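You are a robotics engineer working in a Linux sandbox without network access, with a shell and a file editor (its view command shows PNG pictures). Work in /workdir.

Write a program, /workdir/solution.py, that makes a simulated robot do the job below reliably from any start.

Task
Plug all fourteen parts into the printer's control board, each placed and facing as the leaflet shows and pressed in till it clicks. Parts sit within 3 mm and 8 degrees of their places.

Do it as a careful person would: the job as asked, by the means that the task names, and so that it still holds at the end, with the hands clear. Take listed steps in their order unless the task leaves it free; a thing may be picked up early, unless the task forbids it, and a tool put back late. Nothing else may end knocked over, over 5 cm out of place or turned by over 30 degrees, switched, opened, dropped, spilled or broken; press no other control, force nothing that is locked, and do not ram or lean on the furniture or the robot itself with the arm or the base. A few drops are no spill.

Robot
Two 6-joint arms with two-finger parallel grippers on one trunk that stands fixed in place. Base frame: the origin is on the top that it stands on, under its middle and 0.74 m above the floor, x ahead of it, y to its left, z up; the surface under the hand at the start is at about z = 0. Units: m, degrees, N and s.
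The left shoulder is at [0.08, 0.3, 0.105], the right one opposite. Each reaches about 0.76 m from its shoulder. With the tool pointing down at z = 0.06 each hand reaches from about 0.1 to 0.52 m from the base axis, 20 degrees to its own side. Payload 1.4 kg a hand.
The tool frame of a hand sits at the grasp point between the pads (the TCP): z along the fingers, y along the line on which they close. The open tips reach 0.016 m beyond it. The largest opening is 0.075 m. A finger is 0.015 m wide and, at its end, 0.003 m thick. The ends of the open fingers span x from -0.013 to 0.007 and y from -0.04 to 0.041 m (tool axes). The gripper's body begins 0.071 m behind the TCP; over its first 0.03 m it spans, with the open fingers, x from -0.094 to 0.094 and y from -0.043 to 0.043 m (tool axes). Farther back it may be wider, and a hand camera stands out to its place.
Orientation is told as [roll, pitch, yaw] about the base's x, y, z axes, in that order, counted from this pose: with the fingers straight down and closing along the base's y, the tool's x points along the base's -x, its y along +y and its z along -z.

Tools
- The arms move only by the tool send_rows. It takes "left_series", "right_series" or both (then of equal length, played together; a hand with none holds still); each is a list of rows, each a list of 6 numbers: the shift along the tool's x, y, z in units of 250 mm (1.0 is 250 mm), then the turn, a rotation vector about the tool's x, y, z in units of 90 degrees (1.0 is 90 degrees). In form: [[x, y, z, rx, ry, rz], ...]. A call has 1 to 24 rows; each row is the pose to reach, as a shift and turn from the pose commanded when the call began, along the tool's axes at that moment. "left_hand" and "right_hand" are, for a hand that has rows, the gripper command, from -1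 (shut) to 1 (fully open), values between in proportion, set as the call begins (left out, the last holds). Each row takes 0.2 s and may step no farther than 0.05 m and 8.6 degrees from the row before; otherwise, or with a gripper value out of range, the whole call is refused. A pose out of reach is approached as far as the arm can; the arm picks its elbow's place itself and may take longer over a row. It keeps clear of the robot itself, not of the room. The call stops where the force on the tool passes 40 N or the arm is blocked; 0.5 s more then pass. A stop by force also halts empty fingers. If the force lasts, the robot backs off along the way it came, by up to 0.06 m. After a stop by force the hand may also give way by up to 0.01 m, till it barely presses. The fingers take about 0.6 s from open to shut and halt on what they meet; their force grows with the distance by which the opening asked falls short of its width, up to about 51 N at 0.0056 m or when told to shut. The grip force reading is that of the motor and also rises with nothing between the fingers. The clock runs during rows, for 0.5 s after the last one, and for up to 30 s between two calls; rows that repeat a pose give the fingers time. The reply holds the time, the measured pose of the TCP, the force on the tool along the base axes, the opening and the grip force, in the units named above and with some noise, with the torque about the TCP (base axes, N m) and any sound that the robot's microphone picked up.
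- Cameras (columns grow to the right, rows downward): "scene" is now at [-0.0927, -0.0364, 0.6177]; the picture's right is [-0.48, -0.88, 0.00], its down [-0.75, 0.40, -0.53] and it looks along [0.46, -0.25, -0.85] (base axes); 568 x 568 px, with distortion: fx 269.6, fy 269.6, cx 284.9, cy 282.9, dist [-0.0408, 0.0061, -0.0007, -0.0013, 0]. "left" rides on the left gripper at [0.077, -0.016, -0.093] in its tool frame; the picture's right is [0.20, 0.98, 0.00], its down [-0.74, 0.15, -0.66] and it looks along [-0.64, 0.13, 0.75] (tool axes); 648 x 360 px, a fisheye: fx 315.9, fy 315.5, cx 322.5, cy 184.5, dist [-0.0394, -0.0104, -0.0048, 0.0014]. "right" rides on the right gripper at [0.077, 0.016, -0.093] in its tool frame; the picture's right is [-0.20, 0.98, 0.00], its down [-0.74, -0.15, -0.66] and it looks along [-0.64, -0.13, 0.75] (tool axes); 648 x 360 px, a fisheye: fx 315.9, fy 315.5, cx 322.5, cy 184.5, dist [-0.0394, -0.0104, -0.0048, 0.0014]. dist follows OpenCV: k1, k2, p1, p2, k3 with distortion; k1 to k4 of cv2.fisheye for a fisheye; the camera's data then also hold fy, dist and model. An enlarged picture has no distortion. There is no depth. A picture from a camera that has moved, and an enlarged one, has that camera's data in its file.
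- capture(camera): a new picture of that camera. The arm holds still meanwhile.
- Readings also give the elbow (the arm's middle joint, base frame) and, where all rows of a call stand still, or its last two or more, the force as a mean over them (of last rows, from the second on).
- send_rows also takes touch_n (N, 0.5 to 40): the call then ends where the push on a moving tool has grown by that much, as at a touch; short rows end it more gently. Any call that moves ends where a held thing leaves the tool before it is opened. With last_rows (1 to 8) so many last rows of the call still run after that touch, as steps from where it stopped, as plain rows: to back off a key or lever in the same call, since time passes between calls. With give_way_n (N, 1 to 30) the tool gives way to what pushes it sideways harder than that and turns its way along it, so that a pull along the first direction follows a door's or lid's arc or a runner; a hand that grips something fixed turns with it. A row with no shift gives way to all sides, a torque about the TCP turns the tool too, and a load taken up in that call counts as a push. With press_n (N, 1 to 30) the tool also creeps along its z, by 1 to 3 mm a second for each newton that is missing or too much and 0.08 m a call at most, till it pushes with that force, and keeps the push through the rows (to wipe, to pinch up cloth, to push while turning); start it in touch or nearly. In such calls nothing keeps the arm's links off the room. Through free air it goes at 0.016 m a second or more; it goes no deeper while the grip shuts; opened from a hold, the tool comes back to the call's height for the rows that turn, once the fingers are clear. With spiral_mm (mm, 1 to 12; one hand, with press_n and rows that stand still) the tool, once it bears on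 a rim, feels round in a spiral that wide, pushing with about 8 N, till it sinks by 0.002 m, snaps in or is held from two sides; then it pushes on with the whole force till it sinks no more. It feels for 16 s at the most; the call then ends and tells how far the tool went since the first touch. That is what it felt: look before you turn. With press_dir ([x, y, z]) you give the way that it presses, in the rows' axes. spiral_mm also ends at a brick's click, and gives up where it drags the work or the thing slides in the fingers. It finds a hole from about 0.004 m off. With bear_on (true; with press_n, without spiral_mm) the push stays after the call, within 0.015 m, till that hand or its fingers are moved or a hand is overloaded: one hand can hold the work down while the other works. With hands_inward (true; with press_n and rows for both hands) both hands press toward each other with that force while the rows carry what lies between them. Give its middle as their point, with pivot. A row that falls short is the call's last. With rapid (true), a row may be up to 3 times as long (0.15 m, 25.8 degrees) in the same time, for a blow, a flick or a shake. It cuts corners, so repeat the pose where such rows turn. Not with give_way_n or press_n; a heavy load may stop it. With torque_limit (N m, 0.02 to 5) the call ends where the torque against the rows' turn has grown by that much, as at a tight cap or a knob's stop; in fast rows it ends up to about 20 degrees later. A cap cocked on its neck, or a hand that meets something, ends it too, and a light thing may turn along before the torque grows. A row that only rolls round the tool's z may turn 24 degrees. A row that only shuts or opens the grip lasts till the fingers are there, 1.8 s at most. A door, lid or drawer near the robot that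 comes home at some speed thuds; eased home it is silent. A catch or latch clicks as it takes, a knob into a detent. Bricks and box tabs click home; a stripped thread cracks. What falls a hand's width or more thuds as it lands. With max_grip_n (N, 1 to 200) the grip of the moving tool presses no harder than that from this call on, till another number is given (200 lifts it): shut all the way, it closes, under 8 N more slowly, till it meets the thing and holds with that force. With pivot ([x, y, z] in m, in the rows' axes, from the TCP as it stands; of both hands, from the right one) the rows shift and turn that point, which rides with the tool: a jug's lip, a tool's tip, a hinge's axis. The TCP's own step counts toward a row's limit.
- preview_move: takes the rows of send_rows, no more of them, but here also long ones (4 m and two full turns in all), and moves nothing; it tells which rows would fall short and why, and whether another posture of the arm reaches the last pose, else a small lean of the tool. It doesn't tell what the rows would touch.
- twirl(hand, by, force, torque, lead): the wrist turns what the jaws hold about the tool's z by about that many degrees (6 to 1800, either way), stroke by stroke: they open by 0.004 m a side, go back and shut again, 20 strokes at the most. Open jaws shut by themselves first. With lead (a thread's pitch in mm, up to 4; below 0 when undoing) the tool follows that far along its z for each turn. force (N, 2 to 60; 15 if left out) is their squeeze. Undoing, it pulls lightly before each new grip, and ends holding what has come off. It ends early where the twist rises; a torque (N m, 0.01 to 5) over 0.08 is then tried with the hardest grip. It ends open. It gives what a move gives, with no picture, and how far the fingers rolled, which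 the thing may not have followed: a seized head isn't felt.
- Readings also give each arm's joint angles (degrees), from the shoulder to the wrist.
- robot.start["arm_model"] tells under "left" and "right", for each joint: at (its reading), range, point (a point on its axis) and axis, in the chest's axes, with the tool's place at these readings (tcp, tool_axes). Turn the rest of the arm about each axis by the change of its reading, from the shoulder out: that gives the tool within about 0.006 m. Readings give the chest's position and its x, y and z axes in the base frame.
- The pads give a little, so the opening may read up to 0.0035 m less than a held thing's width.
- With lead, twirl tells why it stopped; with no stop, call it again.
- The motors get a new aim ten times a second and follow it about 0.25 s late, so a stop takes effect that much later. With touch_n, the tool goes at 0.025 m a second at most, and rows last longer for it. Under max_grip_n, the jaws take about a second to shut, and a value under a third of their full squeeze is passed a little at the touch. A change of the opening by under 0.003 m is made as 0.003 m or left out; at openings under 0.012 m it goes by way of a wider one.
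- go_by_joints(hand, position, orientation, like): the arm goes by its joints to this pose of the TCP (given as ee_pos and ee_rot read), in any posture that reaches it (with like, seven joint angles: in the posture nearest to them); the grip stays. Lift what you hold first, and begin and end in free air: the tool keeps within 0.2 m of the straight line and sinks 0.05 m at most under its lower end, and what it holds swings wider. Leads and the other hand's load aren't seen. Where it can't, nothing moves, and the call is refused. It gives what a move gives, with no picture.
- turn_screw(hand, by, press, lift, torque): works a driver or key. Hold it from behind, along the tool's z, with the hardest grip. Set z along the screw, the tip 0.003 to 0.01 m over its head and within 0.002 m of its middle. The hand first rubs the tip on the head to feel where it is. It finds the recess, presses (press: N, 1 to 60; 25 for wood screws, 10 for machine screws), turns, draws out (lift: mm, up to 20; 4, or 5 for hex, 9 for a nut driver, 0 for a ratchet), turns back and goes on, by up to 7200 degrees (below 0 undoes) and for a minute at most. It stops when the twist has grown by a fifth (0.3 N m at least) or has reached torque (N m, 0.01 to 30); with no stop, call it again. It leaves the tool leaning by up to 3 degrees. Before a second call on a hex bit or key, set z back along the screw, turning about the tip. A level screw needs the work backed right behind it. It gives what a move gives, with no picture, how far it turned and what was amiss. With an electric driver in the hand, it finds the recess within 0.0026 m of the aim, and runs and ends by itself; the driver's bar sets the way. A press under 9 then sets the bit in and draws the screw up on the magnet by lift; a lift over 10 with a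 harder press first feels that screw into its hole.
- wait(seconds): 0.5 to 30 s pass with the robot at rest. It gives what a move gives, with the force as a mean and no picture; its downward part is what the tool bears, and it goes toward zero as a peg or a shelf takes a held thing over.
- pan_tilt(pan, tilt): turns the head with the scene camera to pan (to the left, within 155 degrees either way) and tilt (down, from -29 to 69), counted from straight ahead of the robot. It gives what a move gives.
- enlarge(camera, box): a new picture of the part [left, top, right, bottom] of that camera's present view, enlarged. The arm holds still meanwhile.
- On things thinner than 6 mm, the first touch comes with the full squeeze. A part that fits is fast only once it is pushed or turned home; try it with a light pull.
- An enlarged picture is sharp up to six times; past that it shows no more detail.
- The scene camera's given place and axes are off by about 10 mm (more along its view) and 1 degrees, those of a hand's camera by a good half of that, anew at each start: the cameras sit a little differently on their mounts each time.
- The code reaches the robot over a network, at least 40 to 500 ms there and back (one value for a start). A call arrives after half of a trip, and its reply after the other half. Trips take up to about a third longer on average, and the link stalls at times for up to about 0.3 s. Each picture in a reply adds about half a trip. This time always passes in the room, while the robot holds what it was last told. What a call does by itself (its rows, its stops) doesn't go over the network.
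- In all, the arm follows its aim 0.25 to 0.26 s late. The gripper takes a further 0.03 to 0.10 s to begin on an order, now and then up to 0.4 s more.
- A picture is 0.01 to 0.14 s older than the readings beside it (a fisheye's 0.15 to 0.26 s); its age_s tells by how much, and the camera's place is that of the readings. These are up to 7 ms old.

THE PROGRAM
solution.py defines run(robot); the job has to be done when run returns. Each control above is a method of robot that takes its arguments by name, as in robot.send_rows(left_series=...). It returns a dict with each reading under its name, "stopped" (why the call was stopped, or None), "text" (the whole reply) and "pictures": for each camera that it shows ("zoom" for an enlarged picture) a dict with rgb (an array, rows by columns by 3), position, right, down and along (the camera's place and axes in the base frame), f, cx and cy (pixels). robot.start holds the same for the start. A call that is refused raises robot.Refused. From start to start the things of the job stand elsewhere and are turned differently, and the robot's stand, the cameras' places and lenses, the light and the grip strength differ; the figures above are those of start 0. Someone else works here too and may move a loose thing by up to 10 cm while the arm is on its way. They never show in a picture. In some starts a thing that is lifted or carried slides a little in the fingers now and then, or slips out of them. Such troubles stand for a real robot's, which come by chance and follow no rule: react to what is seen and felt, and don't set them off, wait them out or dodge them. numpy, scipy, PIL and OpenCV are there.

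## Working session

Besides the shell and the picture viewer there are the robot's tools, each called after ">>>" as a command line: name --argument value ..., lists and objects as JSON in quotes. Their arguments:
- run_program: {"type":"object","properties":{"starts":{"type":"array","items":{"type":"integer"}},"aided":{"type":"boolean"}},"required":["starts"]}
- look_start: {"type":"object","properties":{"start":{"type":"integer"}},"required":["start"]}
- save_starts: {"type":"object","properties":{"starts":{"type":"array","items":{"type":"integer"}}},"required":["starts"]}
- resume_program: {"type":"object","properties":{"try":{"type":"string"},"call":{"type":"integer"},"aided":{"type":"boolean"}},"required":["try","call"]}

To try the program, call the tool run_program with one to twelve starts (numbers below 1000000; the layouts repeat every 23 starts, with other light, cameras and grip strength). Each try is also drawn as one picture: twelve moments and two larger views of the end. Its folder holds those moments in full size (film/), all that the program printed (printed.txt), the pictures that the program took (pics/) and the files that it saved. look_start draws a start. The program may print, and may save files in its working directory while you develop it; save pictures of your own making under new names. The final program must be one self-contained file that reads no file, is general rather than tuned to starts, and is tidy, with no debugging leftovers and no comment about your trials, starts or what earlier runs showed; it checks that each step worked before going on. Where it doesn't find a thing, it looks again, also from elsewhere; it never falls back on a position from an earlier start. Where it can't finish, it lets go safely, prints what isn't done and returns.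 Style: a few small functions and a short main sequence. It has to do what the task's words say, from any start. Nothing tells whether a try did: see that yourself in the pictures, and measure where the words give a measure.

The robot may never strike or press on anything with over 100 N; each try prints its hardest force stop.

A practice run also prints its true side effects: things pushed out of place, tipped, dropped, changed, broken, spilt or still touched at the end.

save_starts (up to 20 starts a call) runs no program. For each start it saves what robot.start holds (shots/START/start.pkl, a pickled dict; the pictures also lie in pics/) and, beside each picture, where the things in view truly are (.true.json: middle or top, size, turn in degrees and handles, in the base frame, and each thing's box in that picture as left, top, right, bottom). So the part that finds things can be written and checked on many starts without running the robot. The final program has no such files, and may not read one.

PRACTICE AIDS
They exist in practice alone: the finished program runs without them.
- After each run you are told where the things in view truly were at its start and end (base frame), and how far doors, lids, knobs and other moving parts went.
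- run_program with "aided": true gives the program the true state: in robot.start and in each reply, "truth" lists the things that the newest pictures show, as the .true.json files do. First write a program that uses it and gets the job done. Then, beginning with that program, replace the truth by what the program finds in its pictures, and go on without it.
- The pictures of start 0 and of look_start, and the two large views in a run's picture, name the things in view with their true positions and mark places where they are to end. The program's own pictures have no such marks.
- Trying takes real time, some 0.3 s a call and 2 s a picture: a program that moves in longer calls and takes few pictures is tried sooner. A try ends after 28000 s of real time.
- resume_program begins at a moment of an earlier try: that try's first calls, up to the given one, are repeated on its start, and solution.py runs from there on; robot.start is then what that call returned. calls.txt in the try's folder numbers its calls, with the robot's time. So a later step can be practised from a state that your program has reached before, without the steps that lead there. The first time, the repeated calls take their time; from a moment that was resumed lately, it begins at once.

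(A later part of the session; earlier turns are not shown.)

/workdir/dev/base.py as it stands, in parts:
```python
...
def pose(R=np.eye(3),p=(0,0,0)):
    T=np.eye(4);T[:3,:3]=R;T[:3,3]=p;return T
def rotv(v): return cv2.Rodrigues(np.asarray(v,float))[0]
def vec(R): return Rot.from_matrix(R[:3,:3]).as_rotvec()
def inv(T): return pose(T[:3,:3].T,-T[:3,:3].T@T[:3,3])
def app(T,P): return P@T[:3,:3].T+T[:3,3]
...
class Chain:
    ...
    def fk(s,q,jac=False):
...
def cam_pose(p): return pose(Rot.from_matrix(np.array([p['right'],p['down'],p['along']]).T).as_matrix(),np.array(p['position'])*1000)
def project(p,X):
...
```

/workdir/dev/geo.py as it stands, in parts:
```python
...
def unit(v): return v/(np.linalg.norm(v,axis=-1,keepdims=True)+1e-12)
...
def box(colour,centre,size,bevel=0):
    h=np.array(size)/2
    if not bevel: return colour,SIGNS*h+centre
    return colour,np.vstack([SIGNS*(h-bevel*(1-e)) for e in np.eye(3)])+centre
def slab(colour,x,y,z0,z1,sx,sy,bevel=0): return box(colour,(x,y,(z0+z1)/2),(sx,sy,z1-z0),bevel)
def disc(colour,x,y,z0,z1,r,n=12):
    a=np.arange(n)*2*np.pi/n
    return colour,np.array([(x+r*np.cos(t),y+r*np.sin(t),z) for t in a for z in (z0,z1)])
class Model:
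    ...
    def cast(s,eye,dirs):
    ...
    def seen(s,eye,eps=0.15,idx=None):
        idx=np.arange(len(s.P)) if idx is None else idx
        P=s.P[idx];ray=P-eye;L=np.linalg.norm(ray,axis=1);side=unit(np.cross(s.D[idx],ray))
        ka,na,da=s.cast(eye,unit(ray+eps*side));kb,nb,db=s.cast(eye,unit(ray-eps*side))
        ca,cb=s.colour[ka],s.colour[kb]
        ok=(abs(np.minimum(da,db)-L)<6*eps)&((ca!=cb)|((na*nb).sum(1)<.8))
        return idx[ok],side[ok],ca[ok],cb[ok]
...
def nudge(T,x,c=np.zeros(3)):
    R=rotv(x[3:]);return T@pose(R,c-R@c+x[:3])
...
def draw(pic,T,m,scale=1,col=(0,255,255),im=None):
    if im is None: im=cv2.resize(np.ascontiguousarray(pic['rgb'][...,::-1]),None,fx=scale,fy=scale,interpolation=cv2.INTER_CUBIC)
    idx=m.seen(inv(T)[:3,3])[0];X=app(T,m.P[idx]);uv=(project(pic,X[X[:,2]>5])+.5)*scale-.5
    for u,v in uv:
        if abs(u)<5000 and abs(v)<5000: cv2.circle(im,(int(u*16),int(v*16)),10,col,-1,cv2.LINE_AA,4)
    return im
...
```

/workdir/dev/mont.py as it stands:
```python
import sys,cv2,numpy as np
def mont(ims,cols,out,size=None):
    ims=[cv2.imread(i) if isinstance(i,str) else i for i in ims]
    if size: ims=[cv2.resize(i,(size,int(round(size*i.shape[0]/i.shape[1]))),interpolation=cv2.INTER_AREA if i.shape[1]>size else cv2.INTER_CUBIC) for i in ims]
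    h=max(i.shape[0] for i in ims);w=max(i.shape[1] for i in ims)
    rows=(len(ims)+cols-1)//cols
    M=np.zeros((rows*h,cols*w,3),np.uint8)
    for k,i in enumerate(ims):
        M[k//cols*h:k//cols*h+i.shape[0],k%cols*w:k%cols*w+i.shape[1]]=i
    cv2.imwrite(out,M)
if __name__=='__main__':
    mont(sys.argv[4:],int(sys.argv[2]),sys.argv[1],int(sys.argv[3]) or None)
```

View /tmp/a.png

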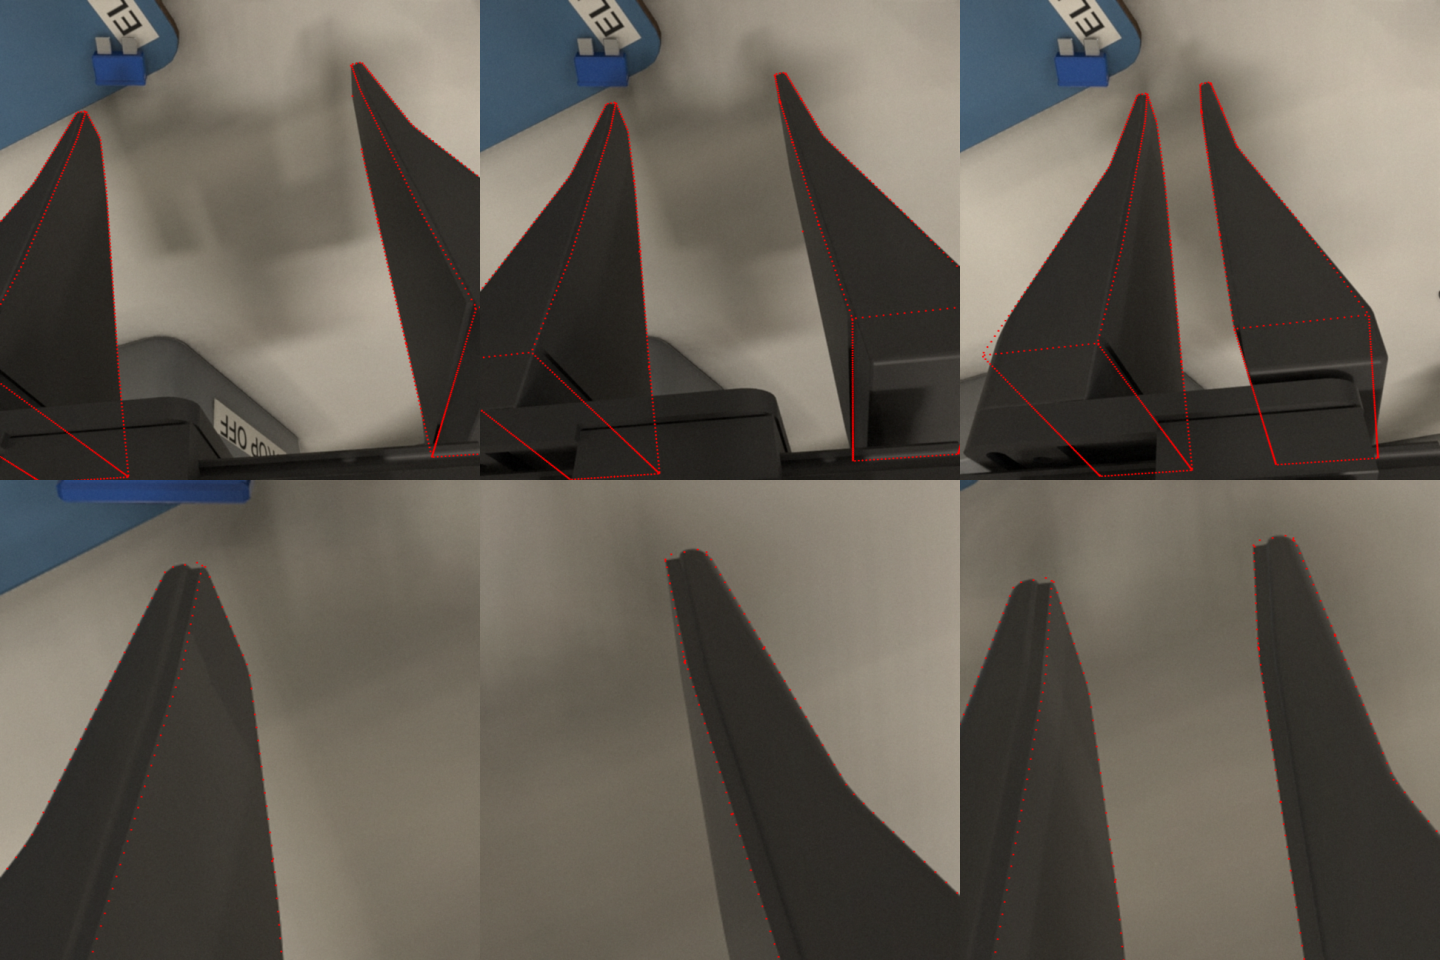

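```bash
cd /workdir/dev; cat > vis.py <<'EOF'
from geo import *
from functools import cache
# ln(R/G), ln(B/G), spread
HUES=dict(mat=(-.33,.22,.08),grey=(.04,-.07,.09),pcb=(-.42,-.32,.1),blue=(-.45,.6,.17),purple=(.45,.8,.25),yellow=(.35,-1.05,.3),orange=(.95,-.8,.22),red=(1.3,.05,.22),pink=(1.05,.33,.2),green=(-.7,-.62,.17),teal=(-1.,-.05,.25))
NAMES=list(HUES)+['black','white','air']
ALIAS=dict(steel='white',finger='black',floor='grey',chip='grey',cap='white',case='grey',gold='yellow',foam='grey')
def classes(rgb):
    """membership 0..1 of each colour in NAMES"""
    l=np.log(rgb+6);ab=np.stack([l[...,0]-l[...,1],l[...,2]-l[...,1]],-1)
    H=np.array(list(HUES.values()),np.float32);top=rgb.max(-1,keepdims=True)
    var=H[:,2]**2+(2.5/(top+6))**2
    p=(1+((ab[...,None,:]-H[:,:2])**2).sum(-1)/var/5)**-3.5/var
    p/=p.sum(-1,keepdims=True)
    dark=np.clip((45-top)/25,0,1);grey=p[...,1:2]
    air=p[...,:3].sum(-1,keepdims=True)
    return np.concatenate([p,np.maximum(dark,grey*np.clip((130-top)/60,0,1)),grey*np.clip((top-30)/50,0,1),np.maximum(air,dark)],-1)
def code(names): return np.array([NAMES.index(ALIAS.get(n,n)) for n in names])
def rays(p,uv):
    xy=(np.asarray(uv,float)-[p['cx'],p['cy']])/[p['f'],p.get('fy',p['f'])]
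    d=np.concatenate([xy,np.ones_like(xy[...,:1])],-1)
    if 'dist' in p:
        if p['model']=='fisheye':
            r=np.linalg.norm(xy,axis=-1,keepdims=True)+1e-9;t=r.copy();k=p['dist']
            for i in range(6): t=r/(1+t*t*(k[0]+t*t*(k[1]+t*t*(k[2]+t*t*k[3]))))
            return np.concatenate([xy/r*np.sin(t),np.cos(t)],-1)
        for i in range(6): d[...,:2]+=(uv-project(p,d))/p['f']
    return unit(d)
def frame(z):
    z=unit(np.asarray(z,float));x=unit(np.cross([0,1,0] if abs(z[1])<.95 else [1,0,0],z));return np.stack([x,np.cross(z,x),z],1)
def sample(img,uv):
    uv=uv.astype(np.float32);s=uv.shape[:-1];uv=uv.reshape(-1,s[-1],2)
    return cv2.remap(img,uv[...,0],uv[...,1],cv2.INTER_LINEAR,borderMode=cv2.BORDER_REPLICATE).reshape(s+img.shape[2:])
def image(p):
    if 'img' not in p: p['img']=cv2.GaussianBlur(p['rgb'].astype(np.float32),(0,0),0.7)*np.float32(p.get('gain',1))
    return p['img']
def evidence(rgb,own):
    c=classes(rgb);rest=np.clip(1-c[...,[k for k in own if k<len(HUES)]].sum(-1,keepdims=True),0,1)
    return np.log(c[...,own]+.05)-np.log(np.maximum(rest,c[...,-1:])+.05)
N=28
class Part(Model):
    def __init__(s,solids,step=1.):
        super().__init__(solids,step)
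        s.lo,s.hi=s.V.min(0),s.V.max(0);s.centre=(s.lo+s.hi)/2;s.radius=np.linalg.norm(s.V-s.centre,axis=1).max()
        s.code=code(s.colour);s.own=sorted(set(s.code[:-1]));s.cell=2*s.radius/N;s._t=None
    def templates(s):
        if s._t is None:
            k=np.arange(300)+.5;z=1-2*k/300;a=k*np.pi*(3-5**.5);r=np.sqrt(1-z*z)
            g=(np.arange(2*N)-N+.5)*s.cell/2;G=np.stack(np.meshgrid(g,g)+(np.full((2*N,2*N),200.),),-1).reshape(-1,3)
            F=[frame(d) for d in np.stack([r*np.cos(a),r*np.sin(a),z],1)];M=[]
            for f in F:
                c=s.code[s.cast(s.centre-200*f[:,2],unit(G@f.T))[0]]
                M.append((c[:,None]==s.own).reshape(N,2,N,2,-1).mean((1,3)).ravel())
            s._t=np.array(F),np.array(M,np.float32)
        return s._t
def patch(p,m,c,n,cell):
    """evidence on a grid facing the camera round the point c (camera frame)"""
    g=(np.arange(n*2)-n+.5)*cell/2;F=frame(c)
    X=c+np.stack(np.meshgrid(g,g),-1)@F[:,:2].T;uv=project(p,X)
    e=evidence(sample(image(p),uv),m.own)
    if 'mask' in p: e*=1-sample(p['mask'],uv)[...,None]
    H,W=p['rgb'].shape[:2];e*=((uv>0)&(uv<[W-1,H-1])).all(-1)[...,None]
    return F,X,e
def guesses(p,m,c,count=8,shift=3):
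    Fs,M=m.templates();n=N+2*shift;big=int(n*1.42)//2*2+2
    F,X,e=patch(p,m,c,big,m.cell);e=e.reshape(big,2,big,2,-1).mean((1,3)).astype(np.float32)
    g=np.arange(n)-n/2+.5;G=np.stack(np.meshgrid(g,g),-1);rolls=np.radians(np.arange(0,360,10));S=[]
    for a in rolls:
        uv=G@rotv([0,0,a])[:2,:2].T+big/2-.5
        r=np.stack([sample(np.ascontiguousarray(e[...,k]),uv) for k in range(e.shape[2])],-1)
        w=np.lib.stride_tricks.sliding_window_view(r,(N,N),(0,1)).transpose(0,1,3,4,2).reshape(-1,M.shape[1])
        S.append(w@M.T)
    S=np.array(S);best=S.argmax(1);S=S.max(1);out=[]
    for i in np.argsort(-S.ravel())[:3000]:
        r,v=np.unravel_index(i,S.shape);Fr=F@rotv([0,0,rolls[r]]);R=Fr@Fs[v].T
        if any(np.trace(R@(o[:3,:3]@y).T)>1+2*np.cos(.5) for o in out for y in m.turns): continue
        dy,dx=np.unravel_index(best[r,v],(2*shift+1,)*2)
        out.append(pose(R,c+Fr[:,:2]@[dx-shift,dy-shift]*m.cell-R@m.centre))
        if len(out)==count: break
    return out
def match_edges(p,T,m,reach):
    """reach in mm at the model"""
    img=image(p);X=app(T,m.P);uv=project(p,X);H,W=img.shape[:2]
    ok=(X[:,2]>20)&(uv>3).all(1)&(uv<[W-4,H-4]).all(1)
    idx,side,ca,cb=m.seen(inv(T)[:3,3],idx=np.nonzero(ok)[0])
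    if reach>.7:
        k=(ca!=cb)&(ca!='gold')&(cb!='gold');idx,side,ca,cb=idx[k],side[k],ca[k],cb[k]
    uv=uv[idx];t=unit(project(p,app(T,m.P[idx]+.1*m.D[idx]))-uv);n=t[:,::-1]*[1,-1]
    scale=((project(p,app(T,m.P[idx]+.1*side))-uv)*n).sum(1)*10;n*=np.sign(scale)[:,None]
    px=np.maximum(reach*abs(scale),2.);step=np.maximum(px/10,.7)[:,None];k=np.arange(-13,14)*step
    at=uv[:,None]+n[:,None]*k[...,None]
    pr=sum(sample(img,at+t[:,None]*d*step[...,None]) for d in(-1,0,1))/3
    g=np.linalg.norm((pr[:,2:]-pr[:,:-2])/(pr[:,2:]+pr[:,:-2]+40).mean(2,keepdims=True),axis=2)[:,1:-1]
    peak=(g[:,1:-1]>=g[:,2:])&(g[:,1:-1]>g[:,:-2]);c=classes(pr);r=np.arange(len(idx));k=k[:,3:-3]
    a,b=c[r,:,code(ca)],c[r,:,code(cb)]
    fit=(np.maximum(a[:,5:-1],a[:,6:])+.03)*(np.maximum(b[:,1:-5],b[:,:-6])+.03)
    sc=np.sqrt(g[:,1:-1])*peak*fit*np.exp(-.5*(k/(.6*px[:,None]))**2)*(abs(k)<=px[:,None]+.1);j=sc.argmax(1)
    g0,g1,g2=g[r,j],g[r,j+1],g[r,j+2];off=k[r,j]+step[:,0]*.5*(g0-g2)/np.minimum(g0-2*g1+g2,-1e-6)
    w=np.minimum(g1/.15,1)*np.minimum(fit[r,j]*2,1)*(sc[r,j]>0)
    if 'mask' in p: w*=sample(p['mask'],uv[None])[0]<.01
    return idx,uv+n*np.where(w>0,off,0)[:,None],n,w,ca,cb
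def equations(p,T,m,reach,centre):
    idx,uv,n,w,ca,cb=match_edges(p,T,m,reach);P=m.P[idx]
    f=lambda P:(project(p,app(T,P))*n).sum(1)
    f0=f(P);G=np.stack([(f(P+e*1e-3)-f0)/1e-3 for e in np.eye(3)],1);r=(uv*n).sum(1)-f0
    w=w/(1+(r/np.maximum(.5,reach*.3*np.linalg.norm(G,axis=1)))**2)
    J=np.hstack([G,np.cross(P-centre,G)])
    return J.T@(J*w[:,None]),J.T@(w*r),w
def refine(p,T,m,reaches=(2.5,2,2,1.5,1.5,1,1,.6,.6,.4,.3),depth=None):
    for reach in reaches:
        A,b,w=equations(p,T,m,reach,m.centre);c=app(T,m.centre);d=np.linalg.norm(c)
        k=(p['f']/d)**2;ray=np.r_[T[:3,:3].T@c/d,0,0,0]
        D=np.diag([1,1,1,100,100,100])*k*.3*reach
        if depth is not None:
            A=A+np.outer(ray,ray)*k*.03*reach;b=b+ray*(depth-d)*k*.03*reach
        T=nudge(T,np.linalg.solve(A+D*.1+D*np.diag([0,0,0,1,1,1]),b)*1.2,m.centre)
    return T,w.mean() if len(w) else 0
def rate(p,T,m):
    c=app(T,m.centre);F,X,e=patch(p,m,c,44,m.radius/21);I=inv(T)
    k=m.code[m.cast(I[:3,3],unit(X.reshape(-1,3)@I[:3,:3].T))[0]]
    hit=k[:,None]==m.own
    return (e.reshape(len(k),-1)*hit).sum()*(m.radius/42*200/np.linalg.norm(c))**2
def locate(p,m,c,count=8):
    out=[]
    for T in guesses(p,m,c,count):
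        T,q=refine(p,T,m,depth=np.linalg.norm(c));out.append((rate(p,T,m),q,T))
    return sorted(out,key=lambda o:-o[0])
EOF
cat > parts0.py <<'EOF'
from vis import *
def driver(p):
    S=[slab('purple',0,p['py'],p['z2'],p['z3'],p['w'],p['pl']),slab('yellow',0,p['yy'],p['y0'],p['y1'],p['yw'],p['yl'],p['yb']),slab('blue',0,p['hy'],p['z3'],p['z4'],p['hw'],p['hl'],.2)]
    S+=[slab('blue',k*p['fp'],p['hy'],p['z4']-.3,p['z5'],p['ft'],p['hl']) for k in range(-2,3)]
    for s in(-1,1):
        S.append(slab('black',s*p['kx'],0,p['z1'],p['z2'],p['kw'],p['kl']))
        S+=[slab('gold',s*p['kx'],(k-3.5)*p['pp'],0,p['z1'],.7,.7) for k in range(8)]
    return S
def relay(p):
    return [slab('orange',0,0,p['z2']-p['ov'],p['z3'],p['w'],p['l'],p['b']),slab('black',0,0,p['z1'],p['z2'],p['kw'],p['kl'],.3)]+[slab('yellow',a*p['px'],b*p['py'],0,p['z1'],p['pt'],p['pw']) for a in(-1,1) for b in(-1,1)]
def fuse(p,c='red'):
    return [slab(c,0,0,p['z1'],p['z2']+.6,p['w'],p['t'],p['b']),slab(c,0,0,p['z2'],p['z3'],p['rw'],p['rt'],p['rb'])]+[slab('steel',a*p['px'],0,0,p['z1'],p['pw'],p['pt']) for a in(-1,1)]
def term(p):
    S=[slab('green',0,0,0,p['z1'],p['w'],p['l'],p['b'])]
    for k in range(4):
        x=(k-1.5)*p['sp'];S+=[disc('steel',x,p['sy'],p['z1']-1,p['z2'],p['sr'],6),box('black',(x,-p['l']/2,p['hz']),(p['hw'],.3,p['hh']))]
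    return S
def card(p):
    return [slab('black',0,0,0,p['z1'],p['w'],p['t'],.4),slab('teal',0,p['py'],p['z1'],34,p['pw'],p['pt'],.2),slab('steel',0,p['sy'],p['s0'],p['s1'],p['sw'],p['st'],.5)]
def stick(p):
    r,w,t=p['r'],p['w']/2,p['t']/2
    ring=lambda z,i:[(a*(w-r+(r-i)*np.cos(k)),b*(t-r+(r-i)*np.sin(k)),z) for a in(-1,1) for b in(-1,1) for k in np.radians([0,30,60,90])]
    return [('pink',np.array(ring(p['z1'],p['b'])+ring(p['z1']+p['b'],0)+ring(42-p['b'],0)+ring(42,p['b']))),slab('steel',0,0,0,p['z1'],p['pw'],p['pt'])]
def fan(p):
    r,w=p['r'],p['w']/2
    return [('black',np.array([(a*(w-r+r*np.cos(k)),b*(w-r+r*np.sin(k)),z) for a in(-1,1) for b in(-1,1) for k in np.radians([0,30,60,90]) for z in(0,p['h'])])),disc('white',0,0,5,p['hz'],p['hr'],16)]
PAR=dict(driver=dict(py=0,z1=6,z2=8.5,z3=10.1,z4=12.8,z5=24,w=15.2,pl=20.3,yy=-8.9,y0=8.5,y1=12,yw=15.2,yl=3,yb=.4,hy=.8,hw=13,hl=14,fp=3,ft=1,kx=6.35,kw=2.5,kl=20.3,pp=2.54),
 relay=dict(z1=5,z2=7,z3=30,w=15.5,l=22.5,b=1,ov=.5,kw=16,kl=23,px=4.5,py=7,pt=.8,pw=4.8),
 fuse=dict(z1=6.5,z2=16.5,z3=19,w=18.5,t=4.6,b=.5,rw=19.1,rt=5.1,rb=.6,px=4.7,pw=5.2,pt=.7),
 term=dict(z1=18,z2=19,w=22,l=14,b=1,sp=5,sy=1.5,sr=1.9,hz=9,hw=3.2,hh=4),
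 card=dict(z1=8,w=24,t=6,py=1,pw=22,pt=1.6,sy=-.6,s0=10,s1=24,sw=16,st=2.4),
 stick=dict(r=3,w=18,t=9,z1=12,b=1,pw=12,pt=4.5),fan=dict(r=3,w=40,h=10,hz=10.2,hr=6.5))
MAKE=dict(driver=driver,relay=relay,fuse=fuse,term=term,card=card,stick=stick,fan=fan)
def part(n,par=None):
    m=Part(MAKE[n](par or PAR[n]));k=dict(relay=2,fuse=2,stick=2,fan=4).get(n,1);m.turns=[rotv([0,0,2*np.pi*i/k]) for i in range(k)];return m
EOF
cat > kmodel.py <<'EOF'
from geo import *
from scipy.optimize import least_squares
S=pickle.load(open('../shots/0/start.pkl','rb'));ch=Chain(S,'right')
def grav(q):
    T,J,P=ch.fk(q,True);A=J[3:].T
    cs=[(P[1]+P[2])/2,(P[2]+P[3])/2,(P[3]+P[4])/2,P[5],app(T,np.array([-40,0,-100.]))];ms=[1.47,.98,.47,.4,.7]
    return np.array([sum(m*np.cross(c-P[j],[0,0,-9.81e-3])@A[j] for k,(c,m) in enumerate(zip(cs,ms)) if k+1>=j) for j in range(6)])
def cam(e,x,X0):
    if 'g' not in e: e['g']=grav(e['q']);e['fk']=inv(ch.fk(e['q']))@e['T']
    return nudge(np.eye(4),np.r_[x[18:21],np.radians(x[21:24])],np.array([60,-300,0.]))@ch.fk(e['q']+np.radians(x[6:12]+x[12:18]*e['g']))@e['fk']@nudge(np.eye(4),np.r_[x[:3],np.radians(x[3:6])])@X0
SIG=np.array([4,4,4,.6,.6,.6]+[2]*6+[.01,.2,.2,1,1,1]+[2,2,2,.3,.3,.3])
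def fitk(L,C,X0):
    def res(x):
        D=[X0@inv(cam(e,x,X0))@c@inv(X0) for e,c in zip(L,C)]
        return np.r_[np.concatenate([np.r_[d[:3,3]/.3,np.degrees(vec(d))/.1] for d in D]),x/SIG]
    s=least_squares(res,np.zeros(24),loss='soft_l1');r=s.fun[:-24].reshape(-1,6)
    return s.x,r*[.3,.3,.3,.1,.1,.1]
if __name__=='__main__':
    np.set_printoptions(precision=2,suppress=True,linewidth=170)
    L=[e for e in pickle.load(open('../runs/007_start0/log.pkl','rb')) if e['box'] is not None and e['cam']=='right']
    par,Ts=pickle.load(open('board.pkl','rb'));C=[]
    for T in Ts:
        k=inv(T);k[:3,3]*=1.003;C.append(pose(p=[258,-350,19.6])@k)
    X0=inv(L[0]['T'])@cam_pose(L[0]);x,r=fitk(L,C,X0);print(x.reshape(4,6),r.std(0))
    L=pickle.load(open('../runs/008_start0/log.pkl','rb'))
    pickle.dump([cam(e,x,X0) for e in L],open('c008.pkl','wb'))
EOF
python3 kmodel.py
cat > t1.py <<'EOF'
from parts0 import *
from mont import mont
np.set_printoptions(precision=1,suppress=True,linewidth=170)
L=pickle.load(open('../runs/008_start0/log.pkl','rb'));C=pickle.load(open('c008.pkl','rb'))
tg=dict(driver=(234,-209,16),driver2=(426,-382,16),relay=(376,-247,16),fuse=(376,-205,11),term=(137,-86,7),card=(268,-520,27),stick=(213,-520,31),fan=(268,-605,20))
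ims=[];res={}
for n,c in tg.items():
    m=part(n.rstrip('2'));t=time.time();m.templates();t1=time.time()
    for i,(e,k) in enumerate(zip(L,C)):
        if e['tag']!=n or e['box'] is None: continue
        o=locate(e,m,app(inv(k),np.array(c,float)));T=o[0][2];W=k@T;res[i]=T
        print(n,[round(a[0]) for a in o[:3]],round(o[0][1],2),app(W,m.centre)-c,W[:3,2].round(2),W[:3,1].round(2))
        ims.append(draw(e,T,m,1,(0,255,255)))
    print('time',t1-t,(time.time()-t1)/7)
pickle.dump(res,open('t1.pkl','wb'))
mont(ims,10,'/tmp/a.png',160)
EOF
time python3 t1.py
```

```text
[[ 1.38  1.76  2.76 -0.12  0.03 -0.17]
 [ 0.    0.29  0.01  0.01 -0.14 -2.01]
 [-0.    0.09  0.21  0.98  2.37  0.33]
 [ 7.53  1.43 -1.22 -0.11 -1.41 -0.  ]] [0.29 0.28 0.16 0.09 0.07 0.16]
driver [469, 398, 250] 0.33 [ 0.6 -1.6 -3.3] [-0.8 -0.6  0. ] [-0.6  0.8 -0. ]
driver [636, 395, 324] 0.23 [-0.3 -1.  -4.8] [-0.8 -0.6  0. ] [-0.6  0.8  0. ]
driver [376, 284, 219] 0.21 [ 1.1  0.8 -5.6] [-0.8 -0.6  0.1] [-0.6  0.8 -0. ]
driver [273, 246, 146] 0.38 [-0.9  1.3 -3.3] [-0.8 -0.6 -0.1] [-0.6  0.8  0.2]
driver [956, 946, 692] 0.42 [-0.8 -0.6 -4.8] [-0.8 -0.6 -0. ] [-0.6  0.8 -0. ]
driver [711, 520, 288] 0.33 [-0.3 -0.5 -4.3] [-0.8 -0.6  0. ] [-0.6  0.8 -0. ]
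driver [444, 200, 178] 0.35 [ 1.7 -1.2 -6. ] [-0.8 -0.6 -0. ] [-0.6  0.8 -0. ]
time 2.753840923309326 1.427955184664045
driver2 [465, 262, 226] 0.4 [-1.2  0.5 -5.6] [ 0.9 -0.5 -0. ] [-0.5 -0.9  0. ]
driver2 [583, 422, 300] 0.24 [-2.1 -1.3 -4.5] [ 0.9 -0.5 -0. ] [-0.5 -0.9  0. ]
driver2 [373, 199, 167] 0.3 [-2.  -0.2 -4.5] [ 0.9 -0.5  0. ] [-0.5 -0.9  0. ]
driver2 [-223, -229, -262] 0.06 [-1.4 -0.2 -5.3] [ 0.6 -0.6  0.5] [ 0.6 -0.  -0.8]
driver2 [546, 312, 251] 0.25 [-1.7 -1.1 -5.9] [ 0.9 -0.5  0. ] [-0.5 -0.9  0. ]
driver2 [695, 486, 406] 0.37 [-0.8  1.4 -5.6] [ 0.9 -0.4  0. ] [-0.4 -0.9 -0. ]
driver2 [778, 684, 638] 0.36 [-2.  -1.3 -4.8] [ 0.9 -0.5 -0. ] [-0.5 -0.9  0.2]
time 1.914567470550537 1.3807861804962158
relay [768, 680, 677] 0.26 [-0.2 -1.8 -1.2] [-0.4  0.9  0.1] [-0.9 -0.4  0. ]
relay [1513, 1502, 1209] 0.24 [-1.9 -2.8 -3.1] [-0.4  0.9  0. ] [ 0.9  0.4 -0. ]
relay [1996, 1996, 1980] 0.22 [-3.4 -1.8  1. ] [-0.4  0.9  0. ] [ 0.9  0.4 -0.1]
relay [1477, 1477, 1415] 0.35 [-6.2 -0.2 -2.7] [-0.4  0.9  0. ] [-0.9 -0.4  0. ]
relay [1900, 1900, 1900] 0.4 [-3.1  0.2 -0.7] [-0.4  0.9  0. ] [-0.9 -0.4  0. ]
relay [-680, -748, -748] 0.22 [ 3.  -0.2 -0.5] [-0.4  0.9 -0. ] [-0.1 -0.1 -1. ]
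relay [1932, 1931, 1758] 0.51 [-2.3  3.7 -0.7] [-0.4  0.9  0. ] [-0.9 -0.4  0. ]
time 0.6692285537719727 0.5758435044969831
fuse [30, 24, 18] 0.14 [ 0.  -4.1 -3.8] [ 0.9  0.4 -0.1] [-0.2  0.6  0.8]
fuse [122, 116, 114] 0.13 [-1.6 -0.4 -3. ] [1.  0.2 0.1] [ 0.1 -0.4 -0.9]
fuse [78, 76, 73] 0.09 [-1.8  1.  -1.2] [ 0.  -1.   0.1] [0.3 0.1 0.9]
fuse [37, 32, 26] 0.12 [-2.4 -1.  -3.3] [-0.2  0.9  0.5] [-0.7  0.2 -0.7]
fuse [202, 202, 201] 0.53 [-0.5 -1.3 -4.3] [1.  0.2 0.1] [ 0.1  0.  -1. ]
fuse [85, 73, 69] 0.22 [-0.2 -2.6 -3.6] [1.  0.2 0. ] [-0.1  0.4 -0.9]
fuse [311, 299, 299] 0.31 [-1.6 -0.6 -3.8] [1.  0.2 0. ] [-0. -0.  1.]
time 0.5225460529327393 0.39366960525512695
term [-273, -283, -292] 0.03 [ 1.7 -0.6 -1.5] [-0.5  0.8  0.3] [-0.7 -0.6  0.5]
term [233, 229, 227] 0.14 [ 1.3 -0.7 -3. ] [ 0.7  0.7 -0.1] [ 0.3 -0.5 -0.8]
term [-43, -45, -56] 0.32 [-1.7 -3.5  0.8] [-0.6  0.8  0. ] [ 0.8  0.6 -0.1]
term [665, 662, 660] 0.14 [ 0.7 -1.4 -1.3] [-0.5  0.7  0.6] [-0.6 -0.7  0.3]
term [871, 868, 849] 0.15 [-1.3 -3.1 -0.2] [-0.6  0.8  0. ] [-0.8 -0.6 -0.1]
term [659, 650, 600] 0.13 [-2.3 -2.4 -4.5] [-0.6  0.8 -0. ] [0. 0. 1.]
term [704, 700, 695] 0.13 [-3.5 -2.  -0.1] [-0.3 -0.8 -0.5] [-0.6  0.6 -0.6]
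time 0.8000679016113281 0.4410790034702846
card [470, 388, 185] 0.22 [-3.6 -2.4 -0.6] [-0.1 -0.1  1. ] [1.  0.1 0.1]
card [392, 295, 274] 0.18 [0.5 0.6 6.5] [-0.6  0.1  0.8] [-0.8  0.1 -0.6]
card [61, 53, 30] 0.16 [-0.4  3.1 -4.1] [-0.4  0.4  0.8] [0.9 0.  0.5]
card [42, 19, 8] 0.11 [ 0.7  3.7 -2.8] [-0.1  0.2  1. ] [-1.  -0.2 -0.1]
card [21, -23, -28] 0.25 [-2.3 -0.3  1.2] [ 0.   0.2 -1. ] [ 1.  -0.1 -0. ]
card [-318, -399, -410] 0.22 [-3.6 -2.9  1.7] [-0.1  1.  -0.2] [ 1.  -0.  -0.2]
card [786, 762, 753] 0.35 [ 4.1  1.6 -0.6] [-0. -0.  1.] [ 1. -0.  0.]
time 0.554934024810791 0.5428998129708427
stick [919, 919, 834] 0.46 [-2.   0.5 -4.2] [-0.2 -0.   1. ] [-1.  -0.  -0.2]
stick [612, 612, 520] 0.43 [-3.6 -0.2 -2.8] [-0.2 -0.   1. ] [1.  0.  0.2]
stick [1006, 952, 839] 0.45 [-3.   1.4 -5.1] [-0.2  0.   1. ] [ 1.  -0.   0.2]
stick [284, 206, 192] 0.22 [-3.6 -2.1  0.9] [-0.2  0.2  1. ] [ 1.  -0.   0.2]
stick [427, 419, 414] 0.26 [-5.9 -1.2  4.3] [ 0.2  0.5 -0.8] [-1.   0.  -0.2]
stick [604, 586, 577] 0.12 [-0.9  0.   0.3] [-0.  -0.1  1. ] [1.  0.2 0. ]
stick [744, 687, 675] 0.5 [-4.5  0.5 -4.9] [-0.1  0.   1. ] [1.  0.1 0.1]
time 0.4214489459991455 0.38459454263959614
fan [-408, -462, -512] 0.23 [-3.6 -8.   0.5] [ 0.3 -1.  -0. ] [0.9 0.3 0.2]
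fan [-141, -170, -219] 0.15 [-1.1 -1.3 -6. ] [ 0.3 -0.2  0.9] [ 0.9 -0.2 -0.3]
fan [-252, -262, -279] 0.15 [-2.2  3.3 -6.2] [-0.4  0.4 -0.8] [-0.7 -0.8 -0. ]
fan [-262, -267, -316] 0.09 [ 0.5  2.9 -6.1] [-0.5  0.2 -0.8] [-0.8 -0.2  0.5]
fan [-339, -356, -372] 0.32 [ 2.8 -5.1  4.2] [ 0.   0.8 -0.6] [-0.3 -0.6 -0.7]
fan [-495, -524, -584] 0.1 [ 3.4  4.  -4. ] [-0.3 -0.8  0.4] [-0.6 -0.2 -0.8]
fan [-78, -105, -108] 0.19 [-0.2  1.3 -6. ] [-0.  0.  1.] [1.  0.2 0. ]
time 0.3305552005767822 0.3080247129712786
real	0m46.688s
user	1m30.299s
sys	0m1.601s
```

```bash
cd /workdir; ls -la . dev runs; wc -l dev/*.py
```

```text
.:
total 40
drwxr-xr-x  7 agent agent 4096 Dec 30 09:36 .
drwxr-xr-x 22 root  root  4096 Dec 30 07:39 ..
drwxr-xr-x  2 agent agent 4096 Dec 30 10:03 dev
drwxr-xr-x  2 agent agent 4096 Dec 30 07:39 pics
drwxr-xr-x  9 agent agent 4096 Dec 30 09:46 runs
drwxr-xr-x 22 agent agent 4096 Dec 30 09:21 shots
-rw-r--r--  1 agent agent 7460 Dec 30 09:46 solution.py
drwxr-xr-x  3 agent agent 4096 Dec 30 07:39 start0

dev:
total 156
drwxr-xr-x 2 agent agent  4096 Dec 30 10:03 .
drwxr-xr-x 7 agent agent  4096 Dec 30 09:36 ..
-rw-r--r-- 1 agent agent  4864 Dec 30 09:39 base.py
-rw-r--r-- 1 agent agent  5313 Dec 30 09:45 board.pkl
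-rw-r--r-- 1 agent agent 34362 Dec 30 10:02 c008.pkl
-rw-r--r-- 1 agent agent  1454 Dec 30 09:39 e1.py
-rw-r--r-- 1 agent agent  2596 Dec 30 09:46 e2.py
-rw-r--r-- 1 agent agent  1646 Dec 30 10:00 fing0.py
-rw-r--r-- 1 agent agent  1675 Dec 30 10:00 fing1.py
-rw-r--r-- 1 agent agent  1150 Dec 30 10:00 finger.pkl
-rw-r--r-- 1 agent agent  2167 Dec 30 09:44 fitboard.py
-rw-r--r-- 1 agent agent  7834 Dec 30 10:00 geo.py
-rw-r--r-- 1 agent agent  2039 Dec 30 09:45 kerr.py
-rw-r--r-- 1 agent agent  1759 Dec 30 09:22 kin.py
-rw-r--r-- 1 agent agent  1644 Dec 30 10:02 kmodel.py
-rw-r--r-- 1 agent agent   658 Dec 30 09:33 mont.py
-rw-r--r-- 1 agent agent  2813 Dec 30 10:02 parts0.py
-rw-r--r-- 1 agent agent  3994 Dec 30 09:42 sfm.pkl
-rw-r--r-- 1 agent agent  3419 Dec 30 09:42 sfm.py
-rw-r--r-- 1 agent agent  3962 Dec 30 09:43 sfm2.pkl
-rw-r--r-- 1 agent agent  1463 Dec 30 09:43 sfm2.py
-rw-r--r-- 1 agent agent   378 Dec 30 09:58 show.py
-rw-r--r-- 1 agent agent  9194 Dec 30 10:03 t1.pkl
-rw-r--r-- 1 agent agent   907 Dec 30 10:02 t1.py
-rw-r--r-- 1 agent agent  7431 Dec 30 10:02 vis.py

runs:
total 36
drwxr-xr-x 9 agent agent 4096 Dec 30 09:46 .
drwxr-xr-x 7 agent agent 4096 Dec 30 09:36 ..
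drwxr-xr-x 3 agent agent 4096 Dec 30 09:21 002_start1
drwxr-xr-x 4 agent agent 4096 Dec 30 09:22 003_start0
drwxr-xr-x 4 agent agent 4096 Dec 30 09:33 004_start0
drwxr-xr-x 4 agent agent 4096 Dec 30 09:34 005_start0
drwxr-xr-x 4 agent agent 4096 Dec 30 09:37 006_start0
drwxr-xr-x 4 agent agent 4096 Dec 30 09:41 007_start0
drwxr-xr-x 4 agent agent 4096 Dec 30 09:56 008_start0
   97 dev/base.py
   26 dev/e1.py
   42 dev/e2.py
   21 dev/fing0.py
   23 dev/fing1.py
   33 dev/fitboard.py
  129 dev/geo.py
   36 dev/kerr.py
   40 dev/kin.py
   26 dev/kmodel.py
   12 dev/mont.py
   35 dev/parts0.py
   69 dev/sfm.py
   25 dev/sfm2.py
    6 dev/show.py
   16 dev/t1.py
  126 dev/vis.py
  762 total
```

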